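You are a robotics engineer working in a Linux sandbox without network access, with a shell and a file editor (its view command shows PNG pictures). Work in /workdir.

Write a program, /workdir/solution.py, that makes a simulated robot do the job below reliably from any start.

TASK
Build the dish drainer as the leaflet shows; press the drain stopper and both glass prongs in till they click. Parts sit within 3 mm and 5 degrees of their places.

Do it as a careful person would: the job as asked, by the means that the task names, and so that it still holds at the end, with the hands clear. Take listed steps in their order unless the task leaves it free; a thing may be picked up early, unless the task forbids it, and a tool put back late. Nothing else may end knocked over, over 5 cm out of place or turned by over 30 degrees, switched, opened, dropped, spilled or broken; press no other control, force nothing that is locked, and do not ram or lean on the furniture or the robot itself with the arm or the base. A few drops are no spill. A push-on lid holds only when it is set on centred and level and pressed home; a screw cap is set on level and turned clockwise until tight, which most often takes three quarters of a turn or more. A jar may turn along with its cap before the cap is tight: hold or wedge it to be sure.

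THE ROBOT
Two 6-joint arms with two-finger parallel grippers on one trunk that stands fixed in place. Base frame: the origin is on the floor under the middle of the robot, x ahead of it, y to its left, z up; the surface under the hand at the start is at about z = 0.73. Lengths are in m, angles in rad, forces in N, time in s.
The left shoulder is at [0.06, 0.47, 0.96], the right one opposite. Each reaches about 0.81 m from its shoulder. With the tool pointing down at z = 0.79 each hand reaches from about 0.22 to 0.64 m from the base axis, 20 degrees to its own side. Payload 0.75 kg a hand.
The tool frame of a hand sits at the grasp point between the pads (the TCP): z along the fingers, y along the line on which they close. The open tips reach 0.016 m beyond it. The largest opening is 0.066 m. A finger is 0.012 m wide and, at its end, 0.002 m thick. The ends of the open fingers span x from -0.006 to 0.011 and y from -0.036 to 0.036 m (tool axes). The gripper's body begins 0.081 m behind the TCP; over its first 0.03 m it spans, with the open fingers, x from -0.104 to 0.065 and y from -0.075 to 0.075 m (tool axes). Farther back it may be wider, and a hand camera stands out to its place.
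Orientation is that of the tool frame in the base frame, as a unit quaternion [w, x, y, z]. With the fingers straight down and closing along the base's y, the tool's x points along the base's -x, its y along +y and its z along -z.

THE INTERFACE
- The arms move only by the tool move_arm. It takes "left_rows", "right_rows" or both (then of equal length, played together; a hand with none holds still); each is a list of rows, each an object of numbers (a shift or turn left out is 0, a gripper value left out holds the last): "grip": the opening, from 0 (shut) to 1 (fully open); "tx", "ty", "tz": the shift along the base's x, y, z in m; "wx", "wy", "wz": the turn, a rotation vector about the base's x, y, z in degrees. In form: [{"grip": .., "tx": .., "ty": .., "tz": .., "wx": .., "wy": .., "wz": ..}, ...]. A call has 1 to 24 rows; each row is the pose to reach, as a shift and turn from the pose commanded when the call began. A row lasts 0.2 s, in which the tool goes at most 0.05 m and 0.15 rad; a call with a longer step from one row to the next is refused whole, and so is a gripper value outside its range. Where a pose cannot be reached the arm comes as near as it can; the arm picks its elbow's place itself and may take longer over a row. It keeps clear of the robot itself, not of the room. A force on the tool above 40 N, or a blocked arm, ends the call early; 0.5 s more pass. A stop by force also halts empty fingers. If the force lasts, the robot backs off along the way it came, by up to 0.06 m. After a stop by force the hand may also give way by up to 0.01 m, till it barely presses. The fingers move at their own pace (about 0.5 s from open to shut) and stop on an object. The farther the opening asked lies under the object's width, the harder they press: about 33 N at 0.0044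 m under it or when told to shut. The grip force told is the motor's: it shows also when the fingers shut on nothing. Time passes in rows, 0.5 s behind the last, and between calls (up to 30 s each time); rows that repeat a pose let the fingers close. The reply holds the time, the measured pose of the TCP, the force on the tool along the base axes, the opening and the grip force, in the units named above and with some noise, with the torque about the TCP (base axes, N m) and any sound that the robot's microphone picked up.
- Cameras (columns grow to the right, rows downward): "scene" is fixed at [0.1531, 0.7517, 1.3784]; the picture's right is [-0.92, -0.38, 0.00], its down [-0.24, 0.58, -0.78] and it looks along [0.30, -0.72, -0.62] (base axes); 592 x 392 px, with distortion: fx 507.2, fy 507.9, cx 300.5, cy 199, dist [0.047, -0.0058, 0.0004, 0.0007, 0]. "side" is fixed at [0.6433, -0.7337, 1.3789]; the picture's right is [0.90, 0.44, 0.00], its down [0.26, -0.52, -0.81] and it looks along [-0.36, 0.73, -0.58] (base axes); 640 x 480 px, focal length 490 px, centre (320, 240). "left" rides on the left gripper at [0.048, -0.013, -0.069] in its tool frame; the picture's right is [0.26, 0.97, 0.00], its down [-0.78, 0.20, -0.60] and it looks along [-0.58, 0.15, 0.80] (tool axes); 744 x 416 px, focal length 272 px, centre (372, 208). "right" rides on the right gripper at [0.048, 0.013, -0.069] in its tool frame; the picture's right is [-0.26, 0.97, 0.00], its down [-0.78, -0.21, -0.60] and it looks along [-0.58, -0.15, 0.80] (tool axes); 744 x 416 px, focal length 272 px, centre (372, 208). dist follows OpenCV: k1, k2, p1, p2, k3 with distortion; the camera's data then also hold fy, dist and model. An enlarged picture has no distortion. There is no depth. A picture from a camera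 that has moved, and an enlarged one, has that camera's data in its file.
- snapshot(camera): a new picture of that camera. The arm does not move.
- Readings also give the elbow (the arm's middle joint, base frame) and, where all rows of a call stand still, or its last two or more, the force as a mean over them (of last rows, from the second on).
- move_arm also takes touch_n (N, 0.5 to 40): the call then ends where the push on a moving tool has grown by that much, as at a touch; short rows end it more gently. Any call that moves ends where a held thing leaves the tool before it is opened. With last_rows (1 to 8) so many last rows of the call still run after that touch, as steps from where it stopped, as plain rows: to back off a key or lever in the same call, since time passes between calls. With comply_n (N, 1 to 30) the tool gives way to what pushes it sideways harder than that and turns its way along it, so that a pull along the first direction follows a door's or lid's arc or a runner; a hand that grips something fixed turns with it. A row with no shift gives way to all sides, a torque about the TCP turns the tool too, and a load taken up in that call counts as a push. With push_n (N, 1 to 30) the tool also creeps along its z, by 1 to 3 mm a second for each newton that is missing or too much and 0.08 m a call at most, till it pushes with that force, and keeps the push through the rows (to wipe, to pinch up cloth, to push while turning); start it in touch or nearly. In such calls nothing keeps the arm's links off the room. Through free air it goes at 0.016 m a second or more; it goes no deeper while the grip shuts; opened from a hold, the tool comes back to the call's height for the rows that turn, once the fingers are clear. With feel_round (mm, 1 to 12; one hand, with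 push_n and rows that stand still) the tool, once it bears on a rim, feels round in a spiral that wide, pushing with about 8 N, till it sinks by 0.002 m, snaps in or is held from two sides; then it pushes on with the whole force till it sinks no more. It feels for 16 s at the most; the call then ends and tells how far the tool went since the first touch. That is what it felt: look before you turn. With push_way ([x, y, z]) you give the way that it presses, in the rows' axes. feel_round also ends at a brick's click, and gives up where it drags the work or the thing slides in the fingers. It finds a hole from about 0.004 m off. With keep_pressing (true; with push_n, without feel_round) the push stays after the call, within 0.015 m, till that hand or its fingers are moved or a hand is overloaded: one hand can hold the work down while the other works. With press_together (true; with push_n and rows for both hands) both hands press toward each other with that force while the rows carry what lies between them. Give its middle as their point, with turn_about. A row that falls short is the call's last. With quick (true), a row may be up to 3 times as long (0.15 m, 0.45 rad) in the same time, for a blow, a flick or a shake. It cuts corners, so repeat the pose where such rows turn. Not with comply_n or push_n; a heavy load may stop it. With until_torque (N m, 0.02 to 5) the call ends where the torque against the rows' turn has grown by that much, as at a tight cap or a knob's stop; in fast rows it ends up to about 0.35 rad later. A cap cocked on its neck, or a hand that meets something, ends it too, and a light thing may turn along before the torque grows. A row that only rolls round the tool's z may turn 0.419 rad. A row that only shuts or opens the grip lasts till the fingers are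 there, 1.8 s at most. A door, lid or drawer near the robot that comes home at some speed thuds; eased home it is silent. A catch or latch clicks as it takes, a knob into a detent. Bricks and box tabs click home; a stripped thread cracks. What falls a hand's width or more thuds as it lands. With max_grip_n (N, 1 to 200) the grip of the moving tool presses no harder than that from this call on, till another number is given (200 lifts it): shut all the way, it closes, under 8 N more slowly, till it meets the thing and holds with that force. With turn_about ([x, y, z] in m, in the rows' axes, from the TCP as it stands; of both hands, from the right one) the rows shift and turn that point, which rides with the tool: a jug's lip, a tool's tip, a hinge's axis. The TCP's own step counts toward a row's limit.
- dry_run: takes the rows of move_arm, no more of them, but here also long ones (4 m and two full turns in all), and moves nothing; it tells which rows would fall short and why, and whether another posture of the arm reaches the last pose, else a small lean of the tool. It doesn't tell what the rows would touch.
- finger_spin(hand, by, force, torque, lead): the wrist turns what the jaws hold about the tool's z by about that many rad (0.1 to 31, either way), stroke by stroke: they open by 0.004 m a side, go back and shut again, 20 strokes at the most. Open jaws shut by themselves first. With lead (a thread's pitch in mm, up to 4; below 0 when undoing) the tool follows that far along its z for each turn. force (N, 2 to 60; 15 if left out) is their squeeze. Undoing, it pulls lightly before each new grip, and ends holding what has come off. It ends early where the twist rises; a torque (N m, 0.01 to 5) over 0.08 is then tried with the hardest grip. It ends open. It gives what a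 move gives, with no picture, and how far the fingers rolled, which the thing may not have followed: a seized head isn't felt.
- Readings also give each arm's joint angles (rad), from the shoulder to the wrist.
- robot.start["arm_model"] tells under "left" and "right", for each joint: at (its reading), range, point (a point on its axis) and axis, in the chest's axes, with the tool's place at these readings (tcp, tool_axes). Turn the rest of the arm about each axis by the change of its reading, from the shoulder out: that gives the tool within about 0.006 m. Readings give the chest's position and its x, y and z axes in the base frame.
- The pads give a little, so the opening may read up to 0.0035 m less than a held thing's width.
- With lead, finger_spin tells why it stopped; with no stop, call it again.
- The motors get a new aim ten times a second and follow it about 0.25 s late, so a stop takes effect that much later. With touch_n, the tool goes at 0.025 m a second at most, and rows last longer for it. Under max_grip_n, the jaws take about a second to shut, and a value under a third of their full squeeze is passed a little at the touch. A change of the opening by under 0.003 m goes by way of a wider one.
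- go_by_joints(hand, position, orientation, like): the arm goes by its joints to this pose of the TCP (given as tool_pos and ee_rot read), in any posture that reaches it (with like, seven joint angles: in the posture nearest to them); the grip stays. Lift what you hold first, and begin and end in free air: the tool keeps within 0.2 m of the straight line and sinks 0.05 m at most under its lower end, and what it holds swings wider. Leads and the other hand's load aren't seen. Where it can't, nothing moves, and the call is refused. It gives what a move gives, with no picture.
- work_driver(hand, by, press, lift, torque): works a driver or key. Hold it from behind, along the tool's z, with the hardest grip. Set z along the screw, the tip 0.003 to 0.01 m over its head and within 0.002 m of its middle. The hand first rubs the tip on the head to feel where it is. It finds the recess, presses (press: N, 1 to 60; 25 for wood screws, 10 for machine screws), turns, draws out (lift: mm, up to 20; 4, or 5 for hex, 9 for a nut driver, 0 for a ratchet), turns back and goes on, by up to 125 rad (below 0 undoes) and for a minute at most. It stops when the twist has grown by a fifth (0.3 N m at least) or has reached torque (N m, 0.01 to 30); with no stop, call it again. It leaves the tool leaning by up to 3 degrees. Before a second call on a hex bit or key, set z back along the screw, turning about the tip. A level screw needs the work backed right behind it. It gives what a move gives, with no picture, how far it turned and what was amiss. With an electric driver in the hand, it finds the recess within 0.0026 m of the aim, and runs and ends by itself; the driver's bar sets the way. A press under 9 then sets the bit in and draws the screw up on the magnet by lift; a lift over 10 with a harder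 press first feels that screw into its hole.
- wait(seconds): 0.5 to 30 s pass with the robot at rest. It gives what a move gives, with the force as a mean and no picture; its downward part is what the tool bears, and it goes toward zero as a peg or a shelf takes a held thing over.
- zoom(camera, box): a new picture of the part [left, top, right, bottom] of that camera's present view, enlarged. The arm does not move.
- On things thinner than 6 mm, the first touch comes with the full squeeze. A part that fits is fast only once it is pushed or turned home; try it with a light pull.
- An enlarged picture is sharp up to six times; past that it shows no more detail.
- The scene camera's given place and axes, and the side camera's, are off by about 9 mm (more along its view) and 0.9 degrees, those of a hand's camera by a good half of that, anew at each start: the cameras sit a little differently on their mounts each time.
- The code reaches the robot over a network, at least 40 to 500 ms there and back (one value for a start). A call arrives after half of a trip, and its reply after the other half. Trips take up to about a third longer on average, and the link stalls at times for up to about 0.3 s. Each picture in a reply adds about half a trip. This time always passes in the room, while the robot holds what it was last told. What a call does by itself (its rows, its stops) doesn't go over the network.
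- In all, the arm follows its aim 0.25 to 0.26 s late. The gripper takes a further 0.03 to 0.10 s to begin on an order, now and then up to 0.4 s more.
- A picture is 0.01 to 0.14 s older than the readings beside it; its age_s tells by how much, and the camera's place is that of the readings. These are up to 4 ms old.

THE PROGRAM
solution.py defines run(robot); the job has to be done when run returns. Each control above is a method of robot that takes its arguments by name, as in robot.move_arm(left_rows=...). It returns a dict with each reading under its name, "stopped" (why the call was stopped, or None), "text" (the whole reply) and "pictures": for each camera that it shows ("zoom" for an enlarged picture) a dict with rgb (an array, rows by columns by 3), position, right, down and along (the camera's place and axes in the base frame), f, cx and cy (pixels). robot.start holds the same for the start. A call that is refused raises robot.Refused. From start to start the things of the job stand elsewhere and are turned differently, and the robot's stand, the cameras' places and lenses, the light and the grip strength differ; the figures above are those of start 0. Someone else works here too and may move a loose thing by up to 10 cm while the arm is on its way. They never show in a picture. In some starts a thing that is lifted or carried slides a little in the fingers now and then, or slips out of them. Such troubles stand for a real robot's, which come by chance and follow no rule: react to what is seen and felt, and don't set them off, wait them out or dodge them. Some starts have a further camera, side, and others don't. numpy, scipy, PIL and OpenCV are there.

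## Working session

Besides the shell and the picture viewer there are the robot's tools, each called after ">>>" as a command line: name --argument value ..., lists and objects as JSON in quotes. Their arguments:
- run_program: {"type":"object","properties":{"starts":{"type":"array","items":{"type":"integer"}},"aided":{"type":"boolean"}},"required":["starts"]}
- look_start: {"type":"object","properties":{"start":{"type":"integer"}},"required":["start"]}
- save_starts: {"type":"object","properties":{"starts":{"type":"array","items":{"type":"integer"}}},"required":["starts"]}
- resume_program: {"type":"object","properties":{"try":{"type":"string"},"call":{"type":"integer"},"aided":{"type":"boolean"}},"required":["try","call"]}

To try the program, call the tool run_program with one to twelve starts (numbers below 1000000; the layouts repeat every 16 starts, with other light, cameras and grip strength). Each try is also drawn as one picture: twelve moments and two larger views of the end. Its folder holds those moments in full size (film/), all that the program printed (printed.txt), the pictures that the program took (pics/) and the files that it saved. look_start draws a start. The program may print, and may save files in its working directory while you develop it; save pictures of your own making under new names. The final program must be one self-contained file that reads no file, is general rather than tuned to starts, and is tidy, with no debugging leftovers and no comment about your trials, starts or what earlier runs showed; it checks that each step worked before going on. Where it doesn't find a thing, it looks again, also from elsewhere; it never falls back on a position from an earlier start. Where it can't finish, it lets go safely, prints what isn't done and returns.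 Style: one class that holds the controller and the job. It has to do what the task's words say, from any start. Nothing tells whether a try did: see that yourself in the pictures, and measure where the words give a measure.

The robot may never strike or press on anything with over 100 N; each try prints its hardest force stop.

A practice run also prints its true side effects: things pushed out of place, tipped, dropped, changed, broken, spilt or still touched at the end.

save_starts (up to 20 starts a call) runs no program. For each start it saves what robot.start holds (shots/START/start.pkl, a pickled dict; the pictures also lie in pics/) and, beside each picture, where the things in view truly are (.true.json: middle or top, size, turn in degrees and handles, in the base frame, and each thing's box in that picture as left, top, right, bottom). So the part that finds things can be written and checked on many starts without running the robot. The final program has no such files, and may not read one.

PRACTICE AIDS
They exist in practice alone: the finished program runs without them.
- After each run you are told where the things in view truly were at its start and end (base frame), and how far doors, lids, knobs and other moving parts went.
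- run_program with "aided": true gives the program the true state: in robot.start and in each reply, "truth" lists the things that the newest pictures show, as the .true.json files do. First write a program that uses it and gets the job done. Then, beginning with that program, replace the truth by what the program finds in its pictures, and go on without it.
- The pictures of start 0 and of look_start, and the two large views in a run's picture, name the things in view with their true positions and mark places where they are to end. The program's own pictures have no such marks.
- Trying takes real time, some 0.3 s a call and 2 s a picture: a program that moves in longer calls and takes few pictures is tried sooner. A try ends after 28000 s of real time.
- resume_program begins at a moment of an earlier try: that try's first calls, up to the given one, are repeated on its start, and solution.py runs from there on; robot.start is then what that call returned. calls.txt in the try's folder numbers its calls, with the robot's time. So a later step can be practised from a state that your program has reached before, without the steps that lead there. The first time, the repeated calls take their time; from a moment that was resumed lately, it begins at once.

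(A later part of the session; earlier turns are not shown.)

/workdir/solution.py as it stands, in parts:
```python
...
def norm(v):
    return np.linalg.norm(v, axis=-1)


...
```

>>> run_program --starts '[440,441,442,443,444,445,446,447,448,449,450,451]'

```text
start 440: the program ran to its end; ended at 682 s after 546 calls; force stops 0; side effects: none; picture: runs/043_start440/film.png
truly, at the start (base frame, m): drainer base middle [0.468, -0.022, 0.742], turned -89.0 degrees; drainer rail middle [0.299, 0.111, 0.741], turned -80.0 degrees; drainer rail middle [0.328, -0.118, 0.741], turned -90.0 degrees; plate hoop middle [0.499, 0.406, 0.789], turned -96.0 degrees; plate hoop middle [0.495, 0.369, 0.789], turned -96.0 degrees; plate hoop middle [0.491, 0.331, 0.789], turned -96.0 degrees; plate hoop middle [0.487, 0.293, 0.789], turned -96.0 degrees; plate hoop middle [0.484, 0.255, 0.789], turned -96.0 degrees; cutlery cup middle [0.338, -0.343, 0.775], turned -115.0 degrees; cup divider middle [0.435, -0.386, 0.792], turned -97.0 degrees; glass prong middle [0.568, -0.276, 0.793], turned 91.0 degrees; glass prong middle [0.568, -0.328, 0.793], turned 91.0 degrees; drain stopper middle [0.283, -0.251, 0.743], turned -162.0 degrees; prong holder middle [0.568, -0.302, 0.74], turned -89.0 degrees; divider rack middle [0.435, -0.386, 0.75], turned -97.0 degrees; hoop holder middle [0.491, 0.331, 0.752], turned -96.0 degrees
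truly, at the end (base frame, m): drainer base middle [0.395, 0.04, 0.742], turned -88.0 degrees; drainer rail middle [0.338, 0.084, 0.749], turned -88.0 degrees; drainer rail middle [0.448, 0.089, 0.749], turned -88.0 degrees; plate hoop middle [0.39, 0.151, 0.789], turned -87.0 degrees; plate hoop middle [0.393, 0.087, 0.789], turned -87.0 degrees; plate hoop middle [0.392, 0.119, 0.789], turned -87.0 degrees; plate hoop middle [0.394, 0.055, 0.789], turned -87.0 degrees; plate hoop middle [0.397, 0.023, 0.789], turned -87.0 degrees; cutlery cup middle [0.443, -0.071, 0.783], turned -88.0 degrees; cup divider middle [0.443, -0.071, 0.794], turned -88.0 degrees; glass prong middle [0.367, -0.096, 0.797], turned 120.0 degrees; glass prong middle [0.365, -0.046, 0.797], turned 152.0 degrees; drain stopper middle [0.326, -0.072, 0.754], turned 179.0 degrees; divider rack middle [0.436, -0.386, 0.75], turned -97.0 degrees; hoop holder middle [0.489, 0.331, 0.752], turned -96.0 degrees; prong holder middle [0.566, -0.303, 0.74], turned -90.0 degrees

start 441: the program ran to its end; ended at 906 s after 575 calls; force stops 0; side effects: none; picture: runs/043_start441/film.png
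truly, at the start (base frame, m): drainer base middle [0.488, -0.054, 0.742], turned -88.0 degrees; drainer rail middle [0.302, 0.19, 0.741], turned 75.0 degrees; drainer rail middle [0.313, -0.098, 0.741], turned 112.0 degrees; plate hoop middle [0.439, 0.314, 0.789], turned -93.0 degrees; plate hoop middle [0.437, 0.276, 0.789], turned -93.0 degrees; plate hoop middle [0.435, 0.238, 0.789], turned -93.0 degrees; plate hoop middle [0.433, 0.2, 0.789], turned -93.0 degrees; plate hoop middle [0.431, 0.162, 0.789], turned -93.0 degrees; cutlery cup middle [0.45, -0.299, 0.775], turned -168.0 degrees; cup divider middle [0.519, -0.448, 0.792], turned -73.0 degrees; glass prong middle [0.548, -0.263, 0.793], turned 90.0 degrees; glass prong middle [0.548, -0.315, 0.793], turned 90.0 degrees; drain stopper middle [0.383, -0.346, 0.743], turned -88.0 degrees; hoop holder middle [0.435, 0.238, 0.752], turned -93.0 degrees; prong holder middle [0.548, -0.289, 0.74], turned -90.0 degrees
truly, at the end (base frame, m): drainer base middle [0.395, -0.048, 0.742], turned -90.0 degrees; drainer rail middle [0.45, -0.001, 0.749], turned -90.0 degrees; drainer rail middle [0.34, -0.001, 0.749], turned 90.0 degrees; plate hoop middle [0.396, -0.033, 0.789], turned 90.0 degrees; plate hoop middle [0.396, 0.063, 0.789], turned -90.0 degrees; plate hoop middle [0.396, 0.031, 0.789], turned -90.0 degrees; plate hoop middle [0.395, -0.001, 0.789], turned -90.0 degrees; plate hoop middle [0.394, -0.065, 0.789], turned -89.0 degrees; cutlery cup middle [0.438, -0.161, 0.783], turned 90.0 degrees; cup divider middle [0.438, -0.162, 0.794], turned 90.0 degrees; glass prong middle [0.361, -0.132, 0.797], turned 119.0 degrees; glass prong middle [0.361, -0.182, 0.797], turned 90.0 degrees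; drain stopper middle [0.321, -0.157, 0.754], turned -67.0 degrees; divider rack middle [0.52, -0.447, 0.75], turned -73.0 degrees; hoop holder middle [0.435, 0.236, 0.752], turned -93.0 degrees; prong holder middle [0.547, -0.29, 0.74], turned -90.0 degrees

start 442: the program ran to its end; ended at 824 s after 595 calls; force stops 0; side effects: none; picture: runs/043_start442/film.png
truly, at the start (base frame, m): drainer base middle [0.571, 0.01, 0.742], turned -89.0 degrees; drainer rail middle [0.419, 0.261, 0.741], turned -96.0 degrees; drainer rail middle [0.386, -0.091, 0.741], turned -91.0 degrees; plate hoop middle [0.604, 0.447, 0.789], turned -118.0 degrees; plate hoop middle [0.586, 0.413, 0.789], turned -118.0 degrees; plate hoop middle [0.568, 0.38, 0.789], turned -118.0 degrees; plate hoop middle [0.55, 0.346, 0.789], turned -118.0 degrees; plate hoop middle [0.532, 0.313, 0.789], turned -118.0 degrees; cutlery cup middle [0.437, -0.345, 0.775], turned 45.0 degrees; cup divider middle [0.549, -0.297, 0.792], turned -73.0 degrees; glass prong middle [0.709, -0.201, 0.793], turned 91.0 degrees; glass prong middle [0.71, -0.253, 0.793], turned 91.0 degrees; drain stopper middle [0.48, -0.244, 0.743], turned 84.0 degrees; divider rack middle [0.549, -0.297, 0.75], turned -73.0 degrees; prong holder middle [0.709, -0.227, 0.74], turned -89.0 degrees
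truly, at the end (base frame, m): drainer base middle [0.475, 0.074, 0.742], turned -90.0 degrees; drainer rail middle [0.419, 0.12, 0.749], turned 90.0 degrees; drainer rail middle [0.529, 0.121, 0.749], turned -90.0 degrees; plate hoop middle [0.475, 0.057, 0.789], turned -89.0 degrees; plate hoop middle [0.474, 0.089, 0.789], turned -89.0 degrees; plate hoop middle [0.474, 0.153, 0.789], turned -89.0 degrees; plate hoop middle [0.474, 0.185, 0.789], turned -89.0 degrees; plate hoop middle [0.474, 0.121, 0.789], turned -89.0 degrees; cutlery cup middle [0.519, -0.038, 0.783], turned -90.0 degrees; cup divider middle [0.519, -0.038, 0.794], turned 90.0 degrees; glass prong middle [0.442, -0.061, 0.797], turned -126.0 degrees; glass prong middle [0.441, -0.011, 0.797], turned 149.0 degrees; drain stopper middle [0.401, -0.036, 0.754], turned -8.0 degrees; hoop holder middle [0.568, 0.38, 0.752], turned -118.0 degrees; divider rack middle [0.549, -0.297, 0.75], turned -72.0 degrees

start 443: the program ran to its end; ended at 990 s after 560 calls; force stops 0; side effects: none; picture: runs/043_start443/film.png
truly, at the start (base frame, m): drainer base middle [0.552, 0.047, 0.742], turned -86.0 degrees; drainer rail middle [0.365, 0.237, 0.741], turned 68.0 degrees; drainer rail middle [0.337, -0.167, 0.741], turned 90.0 degrees; plate hoop middle [0.553, 0.441, 0.789], turned -100.0 degrees; plate hoop middle [0.546, 0.404, 0.789], turned -100.0 degrees; plate hoop middle [0.54, 0.366, 0.789], turned -100.0 degrees; plate hoop middle [0.533, 0.329, 0.789], turned -100.0 degrees; plate hoop middle [0.527, 0.291, 0.789], turned -100.0 degrees; cutlery cup middle [0.424, -0.212, 0.775], turned 20.0 degrees; cup divider middle [0.51, -0.293, 0.792], turned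 -98.0 degrees; glass prong middle [0.591, -0.193, 0.793], turned 93.0 degrees; glass prong middle [0.594, -0.245, 0.793], turned 93.0 degrees; drain stopper middle [0.53, -0.377, 0.743], turned -3.0 degrees; hoop holder middle [0.54, 0.366, 0.752], turned -100.0 degrees; divider rack middle [0.51, -0.293, 0.75], turned -98.0 degrees; prong holder middle [0.592, -0.219, 0.74], turned -87.0 degrees
truly, at the end (base frame, m): drainer base middle [0.46, 0.057, 0.742], turned -84.0 degrees; drainer rail middle [0.4, 0.097, 0.749], turned 97.0 degrees; drainer rail middle [0.509, 0.11, 0.749], turned 97.0 degrees; plate hoop middle [0.455, 0.104, 0.789], turned -83.0 degrees; plate hoop middle [0.446, 0.167, 0.789], turned -83.0 degrees; plate hoop middle [0.458, 0.072, 0.789], turned -83.0 degrees; plate hoop middle [0.45, 0.136, 0.789], turned -83.0 degrees; plate hoop middle [0.463, 0.039, 0.789], turned -83.0 degrees; cutlery cup middle [0.516, -0.05, 0.783], turned -84.0 degrees; cup divider middle [0.515, -0.05, 0.794], turned -83.0 degrees; glass prong middle [0.436, -0.03, 0.797], turned 96.0 degrees; glass prong middle [0.441, -0.08, 0.797], turned 96.0 degrees; drain stopper middle [0.399, -0.059, 0.754], turned -4.0 degrees; hoop holder middle [0.538, 0.368, 0.752], turned -99.0 degrees; divider rack middle [0.51, -0.293, 0.75], turned -98.0 degrees; prong holder middle [0.591, -0.22, 0.74], turned -86.0 degrees

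start 444: the program ran to its end; ended at 1021 s after 645 calls; force stops 0; side effects: none; picture: runs/043_start444/film.png
truly, at the start (base frame, m): drainer base middle [0.474, -0.095, 0.742], turned -92.0 degrees; drainer rail middle [0.303, 0.167, 0.741], turned -103.0 degrees; drainer rail middle [0.325, -0.089, 0.741], turned -86.0 degrees; plate hoop middle [0.495, 0.3, 0.789], turned -112.0 degrees; plate hoop middle [0.481, 0.265, 0.789], turned -112.0 degrees; plate hoop middle [0.466, 0.23, 0.789], turned -112.0 degrees; plate hoop middle [0.452, 0.194, 0.789], turned -112.0 degrees; plate hoop middle [0.437, 0.159, 0.789], turned -112.0 degrees; cutlery cup middle [0.431, -0.313, 0.775], turned -94.0 degrees; cup divider middle [0.448, -0.404, 0.792], turned -55.0 degrees; glass prong middle [0.565, -0.309, 0.793], turned 90.0 degrees; glass prong middle [0.564, -0.361, 0.793], turned 90.0 degrees; drain stopper middle [0.371, -0.372, 0.743], turned 85.0 degrees; hoop holder middle [0.466, 0.23, 0.752], turned -112.0 degrees; divider rack middle [0.448, -0.404, 0.75], turned -55.0 degrees; prong holder middle [0.564, -0.335, 0.74], turned -90.0 degrees
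truly, at the end (base frame, m): drainer base middle [0.379, -0.066, 0.742], turned -94.0 degrees; drainer rail middle [0.327, -0.015, 0.749], turned 86.0 degrees; drainer rail middle [0.437, -0.022, 0.749], turned 86.0 degrees; plate hoop middle [0.386, 0.045, 0.789], turned -94.0 degrees; plate hoop middle [0.377, -0.083, 0.789], turned -93.0 degrees; plate hoop middle [0.383, -0.019, 0.789], turned -94.0 degrees; plate hoop middle [0.384, 0.013, 0.789], turned -94.0 degrees; plate hoop middle [0.38, -0.051, 0.789], turned -94.0 degrees; cutlery cup middle [0.414, -0.181, 0.783], turned -94.0 degrees; cup divider middle [0.415, -0.181, 0.794], turned 86.0 degrees; glass prong middle [0.339, -0.147, 0.797], turned 115.0 degrees; glass prong middle [0.335, -0.197, 0.797], turned 146.0 degrees; drain stopper middle [0.297, -0.169, 0.754], turned 73.0 degrees; divider rack middle [0.449, -0.403, 0.75], turned -55.0 degrees; prong holder middle [0.564, -0.336, 0.74], turned -90.0 degrees; hoop holder middle [0.466, 0.229, 0.752], turned -112.0 degrees

start 445: the program ran to its end; ended at 995 s after 695 calls; force stops 0; side effects: none; picture: runs/043_start445/film.png
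truly, at the start (base frame, m): drainer base middle [0.543, -0.07, 0.742], turned -90.0 degrees; drainer rail middle [0.369, -0.004, 0.741], turned -115.0 degrees; drainer rail middle [0.366, -0.306, 0.741], turned 91.0 degrees; plate hoop middle [0.567, 0.336, 0.789], turned -98.0 degrees; plate hoop middle [0.561, 0.299, 0.789], turned -98.0 degrees; plate hoop middle [0.556, 0.261, 0.789], turned -98.0 degrees; plate hoop middle [0.551, 0.223, 0.789], turned -98.0 degrees; plate hoop middle [0.546, 0.186, 0.789], turned -98.0 degrees; cutlery cup middle [0.595, -0.423, 0.775], turned -75.0 degrees; cup divider middle [0.481, -0.313, 0.792], turned -63.0 degrees; glass prong middle [0.597, -0.284, 0.793], turned 88.0 degrees; glass prong middle [0.595, -0.336, 0.793], turned 88.0 degrees; drain stopper middle [0.423, -0.495, 0.743], turned -177.0 degrees; divider rack middle [0.481, -0.313, 0.75], turned -63.0 degrees; prong holder middle [0.596, -0.31, 0.74], turned -92.0 degrees; hoop holder middle [0.556, 0.261, 0.752], turned -98.0 degrees
truly, at the end (base frame, m): drainer base middle [0.44, -0.029, 0.742], turned -88.0 degrees; drainer rail middle [0.494, 0.02, 0.749], turned -88.0 degrees; drainer rail middle [0.384, 0.015, 0.749], turned -88.0 degrees; plate hoop middle [0.438, 0.081, 0.789], turned -87.0 degrees; plate hoop middle [0.437, 0.05, 0.789], turned -88.0 degrees; plate hoop middle [0.438, 0.018, 0.789], turned -88.0 degrees; plate hoop middle [0.441, -0.046, 0.789], turned 92.0 degrees; plate hoop middle [0.44, -0.014, 0.789], turned -88.0 degrees; cutlery cup middle [0.487, -0.141, 0.783], turned -88.0 degrees; cup divider middle [0.488, -0.14, 0.794], turned 92.0 degrees; glass prong middle [0.409, -0.114, 0.797], turned 91.0 degrees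; glass prong middle [0.411, -0.164, 0.797], turned 92.0 degrees; drain stopper middle [0.37, -0.141, 0.754], turned -141.0 degrees; divider rack middle [0.48, -0.314, 0.75], turned -63.0 degrees; hoop holder middle [0.558, 0.26, 0.752], turned -97.0 degrees; press knob middle [0.398, 0.665, 0.738], turned 90.0 degrees
Setback: the rail slipped out of the fingers
Setback: stopped in row 1 (right hand): the held thing left the tool; the commanded pose is now the measured one

start 446: the program ran to its end; ended at 947 s after 640 calls; force stops 0; side effects: none; picture: runs/043_start446/film.png
truly, at the start (base frame, m): drainer base middle [0.427, -0.129, 0.742], turned 90.0 degrees; drainer rail middle [0.248, 0.086, 0.741], turned -82.0 degrees; drainer rail middle [0.269, -0.189, 0.741], turned -97.0 degrees; plate hoop middle [0.418, 0.282, 0.789], turned -60.0 degrees; plate hoop middle [0.437, 0.249, 0.789], turned -60.0 degrees; plate hoop middle [0.455, 0.216, 0.789], turned -60.0 degrees; plate hoop middle [0.474, 0.183, 0.789], turned -60.0 degrees; plate hoop middle [0.493, 0.15, 0.789], turned -60.0 degrees; cutlery cup middle [0.542, -0.487, 0.775], turned 139.0 degrees; cup divider middle [0.261, -0.358, 0.792], turned -121.0 degrees; glass prong middle [0.527, -0.337, 0.793], turned 90.0 degrees; glass prong middle [0.527, -0.389, 0.793], turned 90.0 degrees; drain stopper middle [0.404, -0.453, 0.743], turned 169.0 degrees; prong holder middle [0.527, -0.363, 0.74], turned -90.0 degrees; divider rack middle [0.261, -0.358, 0.75], turned -121.0 degrees; leaflet middle [0.671, -0.142, 0.863], turned -91.0 degrees
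truly, at the end (base frame, m): drainer base middle [0.333, -0.075, 0.742], turned 90.0 degrees; drainer rail middle [0.388, -0.121, 0.749], turned -90.0 degrees; drainer rail middle [0.278, -0.123, 0.749], turned -90.0 degrees; plate hoop middle [0.333, -0.058, 0.789], turned 90.0 degrees; plate hoop middle [0.334, -0.185, 0.789], turned 91.0 degrees; plate hoop middle [0.333, -0.154, 0.789], turned -89.0 degrees; plate hoop middle [0.334, -0.122, 0.789], turned -89.0 degrees; plate hoop middle [0.333, -0.09, 0.789], turned -89.0 degrees; cutlery cup middle [0.287, 0.037, 0.783], turned 90.0 degrees; cup divider middle [0.288, 0.037, 0.794], turned -90.0 degrees; glass prong middle [0.366, 0.059, 0.797], turned 151.0 degrees; glass prong middle [0.366, 0.009, 0.797], turned 150.0 degrees; drain stopper middle [0.406, 0.034, 0.754], turned 146.0 degrees; divider rack middle [0.262, -0.358, 0.75], turned -121.0 degrees; short mould wall middle [0.402, 0.635, 0.767], turned -90.0 degrees; prong holder middle [0.53, -0.362, 0.74], turned -89.0 degrees

start 447: the program ran to its end; ended at 876 s after 639 calls; force stops 0; side effects: none; picture: runs/043_start447/film.png
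truly, at the start (base frame, m): drainer base middle [0.452, 0.084, 0.742], turned -92.0 degrees; drainer rail middle [0.224, 0.268, 0.741], turned 86.0 degrees; drainer rail middle [0.213, -0.151, 0.741], turned 89.0 degrees; plate hoop middle [0.335, 0.473, 0.789], turned -77.0 degrees; plate hoop middle [0.343, 0.436, 0.789], turned -77.0 degrees; plate hoop middle [0.352, 0.398, 0.789], turned -77.0 degrees; plate hoop middle [0.36, 0.361, 0.789], turned -77.0 degrees; plate hoop middle [0.368, 0.324, 0.789], turned -77.0 degrees; cutlery cup middle [0.3, -0.148, 0.775], turned -62.0 degrees; cup divider middle [0.436, -0.257, 0.792], turned -57.0 degrees; glass prong middle [0.542, -0.173, 0.793], turned 86.0 degrees; glass prong middle [0.538, -0.225, 0.793], turned 86.0 degrees; drain stopper middle [0.409, -0.18, 0.743], turned 121.0 degrees; hoop holder middle [0.352, 0.398, 0.752], turned -77.0 degrees; leaflet middle [0.686, 0.063, 0.863], turned -90.0 degrees; divider rack middle [0.436, -0.257, 0.75], turned -57.0 degrees
truly, at the end (base frame, m): drainer base middle [0.353, 0.083, 0.742], turned -80.0 degrees; drainer rail middle [0.291, 0.119, 0.749], turned -80.0 degrees; drainer rail middle [0.399, 0.139, 0.749], turned 100.0 degrees; plate hoop middle [0.335, 0.192, 0.789], turned -80.0 degrees; plate hoop middle [0.34, 0.161, 0.789], turned -80.0 degrees; plate hoop middle [0.345, 0.129, 0.789], turned -79.0 degrees; plate hoop middle [0.351, 0.098, 0.789], turned -80.0 degrees; plate hoop middle [0.357, 0.066, 0.789], turned -80.0 degrees; cutlery cup middle [0.416, -0.019, 0.783], turned -80.0 degrees; cup divider middle [0.415, -0.019, 0.794], turned -80.0 degrees; glass prong middle [0.343, -0.055, 0.797], turned 127.0 degrees; glass prong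 middle [0.334, -0.006, 0.797], turned 129.0 degrees; drain stopper middle [0.299, -0.037, 0.754], turned 109.0 degrees; hoop holder middle [0.352, 0.398, 0.752], turned -78.0 degrees; divider rack middle [0.437, -0.257, 0.75], turned -57.0 degrees; prong holder middle [0.539, -0.201, 0.74], turned -93.0 degrees
Setback: the rail is not where it was
Setback: the cup has shifted

start 448: the program ran to its end; ended at 873 s after 589 calls; force stops 0; side effects: none; picture: runs/043_start448/film.png
truly, at the start (base frame, m): drainer base middle [0.494, -0.008, 0.742], turned -89.0 degrees; drainer rail middle [0.273, 0.077, 0.741], turned -92.0 degrees; drainer rail middle [0.328, -0.156, 0.741], turned -76.0 degrees; plate hoop middle [0.434, 0.403, 0.789], turned -82.0 degrees; plate hoop middle [0.439, 0.365, 0.789], turned -82.0 degrees; plate hoop middle [0.444, 0.327, 0.789], turned -82.0 degrees; plate hoop middle [0.449, 0.29, 0.789], turned -82.0 degrees; plate hoop middle [0.454, 0.252, 0.789], turned -82.0 degrees; cutlery cup middle [0.439, -0.251, 0.775], turned -87.0 degrees; cup divider middle [0.412, -0.374, 0.792], turned -81.0 degrees; glass prong middle [0.618, -0.279, 0.793], turned 99.0 degrees; glass prong middle [0.626, -0.331, 0.793], turned 99.0 degrees; drain stopper middle [0.308, -0.292, 0.743], turned -37.0 degrees; hoop holder middle [0.444, 0.327, 0.752], turned -82.0 degrees; divider rack middle [0.412, -0.374, 0.75], turned -81.0 degrees; prong holder middle [0.622, -0.305, 0.74], turned -81.0 degrees
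truly, at the end (base frame, m): drainer base middle [0.408, 0.039, 0.742], turned -89.0 degrees; drainer rail middle [0.353, 0.085, 0.749], turned -89.0 degrees; drainer rail middle [0.463, 0.087, 0.749], turned -89.0 degrees; plate hoop middle [0.406, 0.15, 0.789], turned -89.0 degrees; plate hoop middle [0.407, 0.118, 0.789], turned -89.0 degrees; plate hoop middle [0.407, 0.086, 0.789], turned -89.0 degrees; plate hoop middle [0.408, 0.054, 0.789], turned -89.0 degrees; plate hoop middle [0.41, 0.022, 0.789], turned -88.0 degrees; cutlery cup middle [0.454, -0.072, 0.783], turned -89.0 degrees; cup divider middle [0.454, -0.072, 0.794], turned -89.0 degrees; glass prong middle [0.377, -0.096, 0.797], turned 151.0 degrees; glass prong middle [0.376, -0.046, 0.797], turned 140.0 degrees; drain stopper middle [0.336, -0.071, 0.754], turned -89.0 degrees; divider rack middle [0.412, -0.374, 0.75], turned -81.0 degrees; hoop holder middle [0.444, 0.327, 0.752], turned -83.0 degrees; prong holder middle [0.624, -0.305, 0.74], turned -80.0 degrees
Setback: the rail slipped out of the fingers

start 449: the program ran to its end; ended at 772 s after 583 calls; force stops 0; side effects: none; picture: runs/043_start449/film.png
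truly, at the start (base frame, m): drainer base middle [0.544, 0.037, 0.742], turned -87.0 degrees; drainer rail middle [0.353, 0.18, 0.741], turned -98.0 degrees; drainer rail middle [0.368, -0.046, 0.741], turned -107.0 degrees; plate hoop middle [0.604, 0.45, 0.789], turned -84.0 degrees; plate hoop middle [0.608, 0.412, 0.789], turned -84.0 degrees; plate hoop middle [0.612, 0.374, 0.789], turned -84.0 degrees; plate hoop middle [0.615, 0.337, 0.789], turned -84.0 degrees; plate hoop middle [0.619, 0.299, 0.789], turned -84.0 degrees; cutlery cup middle [0.502, -0.194, 0.775], turned 3.0 degrees; cup divider middle [0.418, -0.216, 0.792], turned -75.0 degrees; glass prong middle [0.619, -0.219, 0.793], turned 89.0 degrees; glass prong middle [0.618, -0.271, 0.793], turned 89.0 degrees; drain stopper middle [0.357, -0.304, 0.743], turned -127.0 degrees; divider rack middle [0.418, -0.216, 0.75], turned -75.0 degrees; hoop holder middle [0.612, 0.374, 0.752], turned -84.0 degrees
truly, at the end (base frame, m): drainer base middle [0.448, 0.058, 0.742], turned -85.0 degrees; drainer rail middle [0.389, 0.1, 0.749], turned -85.0 degrees; drainer rail middle [0.499, 0.11, 0.749], turned -85.0 degrees; plate hoop middle [0.439, 0.169, 0.789], turned -84.0 degrees; plate hoop middle [0.44, 0.137, 0.789], turned -85.0 degrees; plate hoop middle [0.444, 0.105, 0.789], turned -85.0 degrees; plate hoop middle [0.446, 0.073, 0.789], turned -85.0 degrees; plate hoop middle [0.449, 0.041, 0.789], turned -85.0 degrees; cutlery cup middle [0.5, -0.05, 0.783], turned -85.0 degrees; cup divider middle [0.5, -0.05, 0.794], turned 95.0 degrees; glass prong middle [0.425, -0.078, 0.797], turned 95.0 degrees; glass prong middle [0.421, -0.028, 0.797], turned 125.0 degrees; drain stopper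 middle [0.383, -0.056, 0.754], turned -10.0 degrees; divider rack middle [0.415, -0.218, 0.75], turned -75.0 degrees; hoop holder middle [0.612, 0.374, 0.752], turned -84.0 degrees; prong holder middle [0.618, -0.246, 0.74], turned -91.0 degrees

start 450: the program ran to its end; ended at 925 s after 623 calls; force stops 0; side effects: none; picture: runs/043_start450/film.png
truly, at the start (base frame, m): drainer base middle [0.539, -0.027, 0.742], turned -91.0 degrees; drainer rail middle [0.377, 0.106, 0.741], turned -102.0 degrees; drainer rail middle [0.399, -0.14, 0.741], turned -88.0 degrees; plate hoop middle [0.502, 0.349, 0.789], turned -63.0 degrees; plate hoop middle [0.519, 0.315, 0.789], turned -63.0 degrees; plate hoop middle [0.537, 0.281, 0.789], turned -63.0 degrees; plate hoop middle [0.554, 0.248, 0.789], turned -63.0 degrees; plate hoop middle [0.571, 0.214, 0.789], turned -63.0 degrees; cutlery cup middle [0.405, -0.325, 0.775], turned 10.0 degrees; cup divider middle [0.506, -0.375, 0.792], turned -97.0 degrees; glass prong middle [0.579, -0.29, 0.793], turned 112.0 degrees; glass prong middle [0.598, -0.339, 0.793], turned 112.0 degrees; drain stopper middle [0.448, -0.231, 0.743], turned -65.0 degrees; hoop holder middle [0.537, 0.281, 0.752], turned -63.0 degrees; divider rack middle [0.506, -0.375, 0.75], turned -97.0 degrees; prong holder middle [0.588, -0.315, 0.74], turned -68.0 degrees
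truly, at the end (base frame, m): drainer base middle [0.438, -0.029, 0.742], turned -88.0 degrees; drainer rail middle [0.382, 0.016, 0.749], turned -88.0 degrees; drainer rail middle [0.492, 0.019, 0.749], turned 92.0 degrees; plate hoop middle [0.437, -0.014, 0.789], turned -88.0 degrees; plate hoop middle [0.435, 0.082, 0.789], turned -88.0 degrees; plate hoop middle [0.436, 0.05, 0.789], turned -88.0 degrees; plate hoop middle [0.438, -0.046, 0.789], turned -88.0 degrees; plate hoop middle [0.437, 0.018, 0.789], turned -87.0 degrees; cutlery cup middle [0.484, -0.141, 0.783], turned -88.0 degrees; cup divider middle [0.484, -0.141, 0.794], turned -88.0 degrees; glass prong middle [0.407, -0.164, 0.797], turned 122.0 degrees; glass prong middle [0.406, -0.114, 0.797], turned 122.0 degrees; drain stopper middle [0.367, -0.14, 0.754], turned -59.0 degrees; divider rack middle [0.505, -0.375, 0.75], turned -97.0 degrees; hoop holder middle [0.538, 0.281, 0.752], turned -63.0 degrees; prong holder middle [0.584, -0.316, 0.74], turned -69.0 degrees

start 451: the program ran to its end; ended at 754 s after 563 calls; force stops 0; side effects: none; picture: runs/043_start451/film.png
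truly, at the start (base frame, m): drainer base middle [0.546, 0.113, 0.742], turned -90.0 degrees; drainer rail middle [0.342, 0.202, 0.741], turned -79.0 degrees; drainer rail middle [0.384, -0.064, 0.741], turned -91.0 degrees; plate hoop middle [0.504, 0.502, 0.789], turned -80.0 degrees; plate hoop middle [0.51, 0.465, 0.789], turned -80.0 degrees; plate hoop middle [0.517, 0.427, 0.789], turned -80.0 degrees; plate hoop middle [0.524, 0.39, 0.789], turned -80.0 degrees; plate hoop middle [0.531, 0.353, 0.789], turned -80.0 degrees; cutlery cup middle [0.476, -0.143, 0.775], turned -93.0 degrees; cup divider middle [0.606, -0.297, 0.792], turned -65.0 degrees; glass prong middle [0.582, -0.097, 0.793], turned 86.0 degrees; glass prong middle [0.579, -0.149, 0.793], turned 86.0 degrees; drain stopper middle [0.356, 0.068, 0.743], turned -63.0 degrees; hoop holder middle [0.517, 0.427, 0.752], turned -80.0 degrees; prong holder middle [0.581, -0.123, 0.74], turned -94.0 degrees
truly, at the end (base frame, m): drainer base middle [0.45, 0.107, 0.742], turned -89.0 degrees; drainer rail middle [0.394, 0.153, 0.749], turned -89.0 degrees; drainer rail middle [0.504, 0.155, 0.749], turned -89.0 degrees; plate hoop middle [0.448, 0.218, 0.789], turned -89.0 degrees; plate hoop middle [0.449, 0.186, 0.789], turned -89.0 degrees; plate hoop middle [0.449, 0.154, 0.789], turned -89.0 degrees; plate hoop middle [0.449, 0.122, 0.789], turned -89.0 degrees; plate hoop middle [0.449, 0.09, 0.789], turned -88.0 degrees; cutlery cup middle [0.495, -0.004, 0.783], turned -89.0 degrees; cup divider middle [0.495, -0.004, 0.794], turned 91.0 degrees; glass prong middle [0.418, -0.028, 0.797], turned 150.0 degrees; glass prong middle [0.417, 0.022, 0.797], turned 120.0 degrees; drain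 stopper middle [0.378, -0.003, 0.754], turned -26.0 degrees; hoop holder middle [0.512, 0.428, 0.752], turned -80.0 degrees; divider rack middle [0.606, -0.297, 0.75], turned -65.0 degrees
```

```bash
cd /workdir && ls runs/043_start440 | head; for s in 440 441 442 443 444 445 446 447 448 449 450 451; do echo "== $s"; cat runs/043_start$s/printed.txt; grep -c -i click runs/043_start$s/calls.txt; done; head -c 1500 runs/043_start440/calls.txt; ls dev | tr '\n' ' '
```

```text
calls.txt
film
film.png
pics
printed.txt
solution.py
== 440
0
== 441
0
== 442
0
== 443
0
== 444
0
== 445
Setback: the rail slipped out of the fingers
Setback: stopped in row 1 (right hand): the held thing left the tool; the commanded pose is now the measured one
0
== 446
0
== 447
Setback: the rail is not where it was
Setback: the cup has shifted
0
== 448
Setback: the rail slipped out of the fingers
0
== 449
0
== 450
0
== 451
0
1 3.1 s move_arm
2 3.2 s snapshot
3 5.1 s move_arm
4 5.1 s snapshot
5 6.8 s move_arm
6 6.9 s snapshot
7 8.5 s move_arm
8 8.6 s snapshot
9 10.3 s move_arm
10 10.3 s snapshot
11 12.0 s move_arm
12 12.1 s snapshot
13 19.2 s move_arm
14 19.3 s snapshot
15 21.1 s move_arm
16 21.2 s snapshot
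17 23.7 s move_arm
18 23.7 s snapshot
19 26.2 s move_arm
20 26.2 s snapshot
21 28.7 s move_arm
22 28.8 s snapshot
23 31.2 s move_arm
24 31.3 s snapshot
25 43.8 s move_arm
26 43.9 s snapshot
27 45.6 s move_arm
28 45.6 s snapshot
29 46.8 s move_arm
30 48.0 s move_arm
31 49.2 s move_arm
32 50.1 s move_arm
33 51.1 s move_arm
34 53.7 s move_arm
35 53.7 s snapshot
36 58.1 s move_arm
37 62.3 s move_arm
38 62.4 s snapshot
39 62.5 s snapshot
40 64.6 s move_arm
41 65.8 s move_arm
42 66.8 s move_arm
43 67.8 s move_arm
44 68.7 s move_arm
45 68.8 s zoom
46 68.9 s snapshot
47 70.0 s move_arm
48 71.0 s move_arm
49 71.9 s move_arm
50 72.0 s zoom
51 72.1 s snapshot
52 73.2 s move_arm
53 74.2 s move_arm
54 75.1 s move_arm
55 76.1 s move_arm
56 77.1 s move_arm
57 78.1 s move_arm
58 79.0 s move_arm
59 81.0 s move_arm
60 81.0 s zoom
61 81.1 s snapshot
62 89.7 s move_arm
63 89.7 s snapshot
64 91.4 s move_arm
65 91.4 s snapshot
66 92.5 s move_arm
67 93.6 s move_arm
68 94.8 s move_arm
69 95.8 s move_arm
70 96.7 s move_arm
71 99.3 s move_arm
72 99.4 s snapshot
73 103.5 s move_arm
74 106.3 s move_arm
75 110.0 s move_arm
76 110.0 s snapshot
77 110.2 s snapshot
78 112.3 s move_arm
79 113.5 s move_arm
80 114.4 s move_arm
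8chk.py e1.py e2.py e3.py e4.py e5.py e6.py e7.py e8.py ed.py kin.py lg.sh models.py off.py ov.py ovc.py raw.py rawl.py replay.py sm.sh sv.py svs.py t1.py t10.py t11.py t12.py t13.py t14.py t15.py t16.py t17.py t18.py t19.py t2.py t20.py t21.py t22.py t23.py t3.py t30.py t31.py t32.py t33.py t34.py t35.py t36.py t37.py t38.py t39.py t4.py t5.py t50.py t51.py t52.py t53.py t54.py t55.py t56.py t57.py t58.py t6.py t60.py t61.py t62.py t63.py t64.py t65.py t66.py t7.py t70.py t71.py t72.py t72.sh t73.py t74.py t8.py t80.py t81.py t82.py t83.py t9.py vis.py wrap.py 
```

View /workdir/runs/043_start445/film.png

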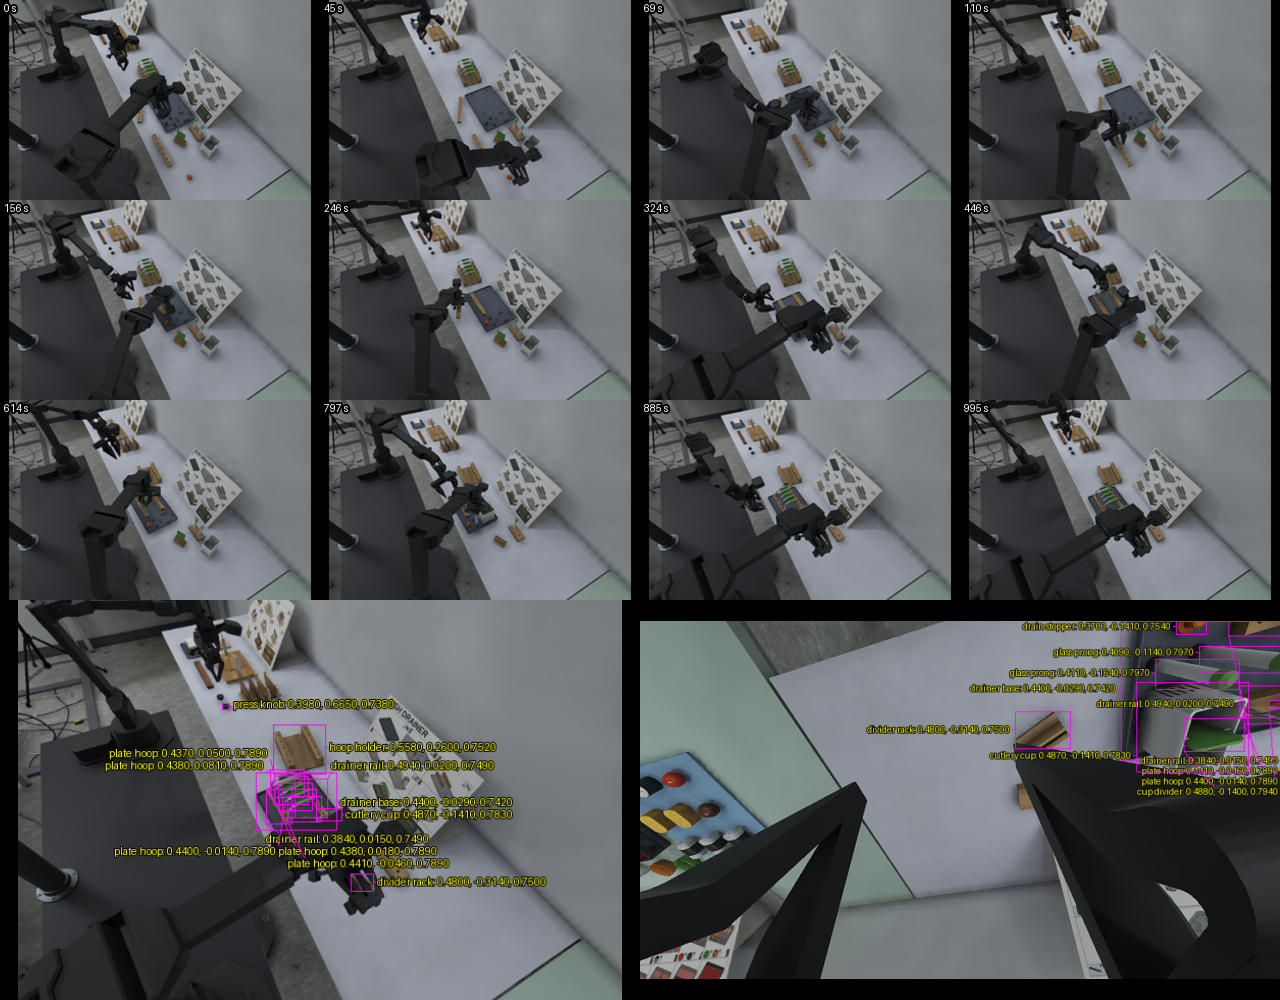

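```bash
cd /workdir && cat > dev/endchk.py <<'EOF'
import numpy as np, sys
from scipy.optimize import linear_sum_assignment as lsa
want={'r':[(-46,-55),(-46,55)],'h':[(-46+32*k,0) for k in range(-2,3)],'c':[(113,44)],'d':[(113,44)],'p':[(85,-34),(135,-34)],'s':[(110,-74)]}
Z={'r':749,'h':789,'c':783,'d':794,'p':797,'s':754}
kinds='rrhhhhhcdpps'
for line in open(sys.argv[1]):
    name,rest=line.split(':')
    v=np.array([[float(x) for x in p.split()] for p in rest.split(';')])
    b=v[0]; best=None
    for dy in np.linspace(-.5,.5,21):
        a=np.radians(b[3]+dy); R=np.array([[np.cos(a),-np.sin(a)],[np.sin(a),np.cos(a)]])
        rel=(v[1:,:2]-b[:2])@R; errs=[]
        for k in want:
            i=[n for n,c in enumerate(kinds) if c==k]
            D=np.linalg.norm(rel[i][:,None]-np.array(want[k]),axis=2); r,c=lsa(D)
            errs+=list(np.hypot(D[r,c],v[1:][i,2]-Z[k]))
        if best is None or max(errs)<max(best): best=errs
    turn=max(abs((v[1+n,3]-b[3]+90)%180-90) for n,c in enumerate(kinds) if c in 'rhcd')
    print(name,'worst mm %.1f'%max(best),'worst deg',turn)
EOF
cat > tmp/end043.txt <<'EOF'
440: 395 40 742 -88; 338 84 749 -88; 448 89 749 -88; 390 151 789 -87; 393 87 789 -87; 392 119 789 -87; 394 55 789 -87; 397 23 789 -87; 443 -71 783 -88; 443 -71 794 -88; 367 -96 797 0; 365 -46 797 0; 326 -72 754 0
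441: 395 -48 742 -90; 450 -1 749 -90; 340 -1 749 90; 396 -33 789 90; 396 63 789 -90; 396 31 789 -90; 395 -1 789 -90; 394 -65 789 -89; 438 -161 783 90; 438 -162 794 90; 361 -132 797 0; 361 -182 797 0; 321 -157 754 0
442: 475 74 742 -90; 419 120 749 90; 529 121 749 -90; 475 57 789 -89; 474 89 789 -89; 474 153 789 -89; 474 185 789 -89; 474 121 789 -89; 519 -38 783 -90; 519 -38 794 90; 442 -61 797 0; 441 -11 797 0; 401 -36 754 0
443: 460 57 742 -84; 400 97 749 97; 509 110 749 97; 455 104 789 -83; 446 167 789 -83; 458 72 789 -83; 450 136 789 -83; 463 39 789 -83; 516 -50 783 -84; 515 -50 794 -83; 436 -30 797 0; 441 -80 797 0; 399 -59 754 0
444: 379 -66 742 -94; 327 -15 749 86; 437 -22 749 86; 386 45 789 -94; 377 -83 789 -93; 383 -19 789 -94; 384 13 789 -94; 380 -51 789 -94; 414 -181 783 -94; 415 -181 794 86; 339 -147 797 0; 335 -197 797 0; 297 -169 754 0
445: 440 -29 742 -88; 494 20 749 -88; 384 15 749 -88; 438 81 789 -87; 437 50 789 -88; 438 18 789 -88; 441 -46 789 92; 440 -14 789 -88; 487 -141 783 -88; 488 -140 794 92; 409 -114 797 0; 411 -164 797 0; 370 -141 754 0
446: 333 -75 742 90; 388 -121 749 -90; 278 -123 749 -90; 333 -58 789 90; 334 -185 789 91; 333 -154 789 -89; 334 -122 789 -89; 333 -90 789 -89; 287 37 783 90; 288 37 794 -90; 366 59 797 0; 366 9 797 0; 406 34 754 0
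447: 353 83 742 -80; 291 119 749 -80; 399 139 749 100; 335 192 789 -80; 340 161 789 -80; 345 129 789 -79; 351 98 789 -80; 357 66 789 -80; 416 -19 783 -80; 415 -19 794 -80; 343 -55 797 0; 334 -6 797 0; 299 -37 754 0
448: 408 39 742 -89; 353 85 749 -89; 463 87 749 -89; 406 150 789 -89; 407 118 789 -89; 407 86 789 -89; 408 54 789 -89; 410 22 789 -88; 454 -72 783 -89; 454 -72 794 -89; 377 -96 797 0; 376 -46 797 0; 336 -71 754 0
449: 448 58 742 -85; 389 100 749 -85; 499 110 749 -85; 439 169 789 -84; 440 137 789 -85; 444 105 789 -85; 446 73 789 -85; 449 41 789 -85; 500 -50 783 -85; 500 -50 794 95; 425 -78 797 0; 421 -28 797 0; 383 -56 754 0
450: 438 -29 742 -88; 382 16 749 -88; 492 19 749 92; 437 -14 789 -88; 435 82 789 -88; 436 50 789 -88; 438 -46 789 -88; 437 18 789 -87; 484 -141 783 -88; 484 -141 794 -88; 407 -164 797 0; 406 -114 797 0; 367 -140 754 0
451: 450 107 742 -89; 394 153 749 -89; 504 155 749 -89; 448 218 789 -89; 449 186 789 -89; 449 154 789 -89; 449 122 789 -89; 449 90 789 -88; 495 -4 783 -89; 495 -4 794 91; 418 -28 797 0; 417 22 797 0; 378 -3 754 0
EOF
python3 dev/endchk.py tmp/end043.txt; cmp solution.py tmp/sol_043.py && cmp solution.py runs/043_start440/solution.py && echo same
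```

```text
440 worst mm 1.6 worst deg 1.0
441 worst mm 1.4 worst deg 1.0
442 worst mm 1.3 worst deg 1.0
443 worst mm 1.9 worst deg 1.0
444 worst mm 1.8 worst deg 1.0
445 worst mm 1.4 worst deg 1.0
446 worst mm 1.6 worst deg 1.0
447 worst mm 1.9 worst deg 1.0
448 worst mm 1.9 worst deg 1.0
449 worst mm 1.9 worst deg 1.0
450 worst mm 1.2 worst deg 1.0
451 worst mm 1.6 worst deg 1.0
same
```

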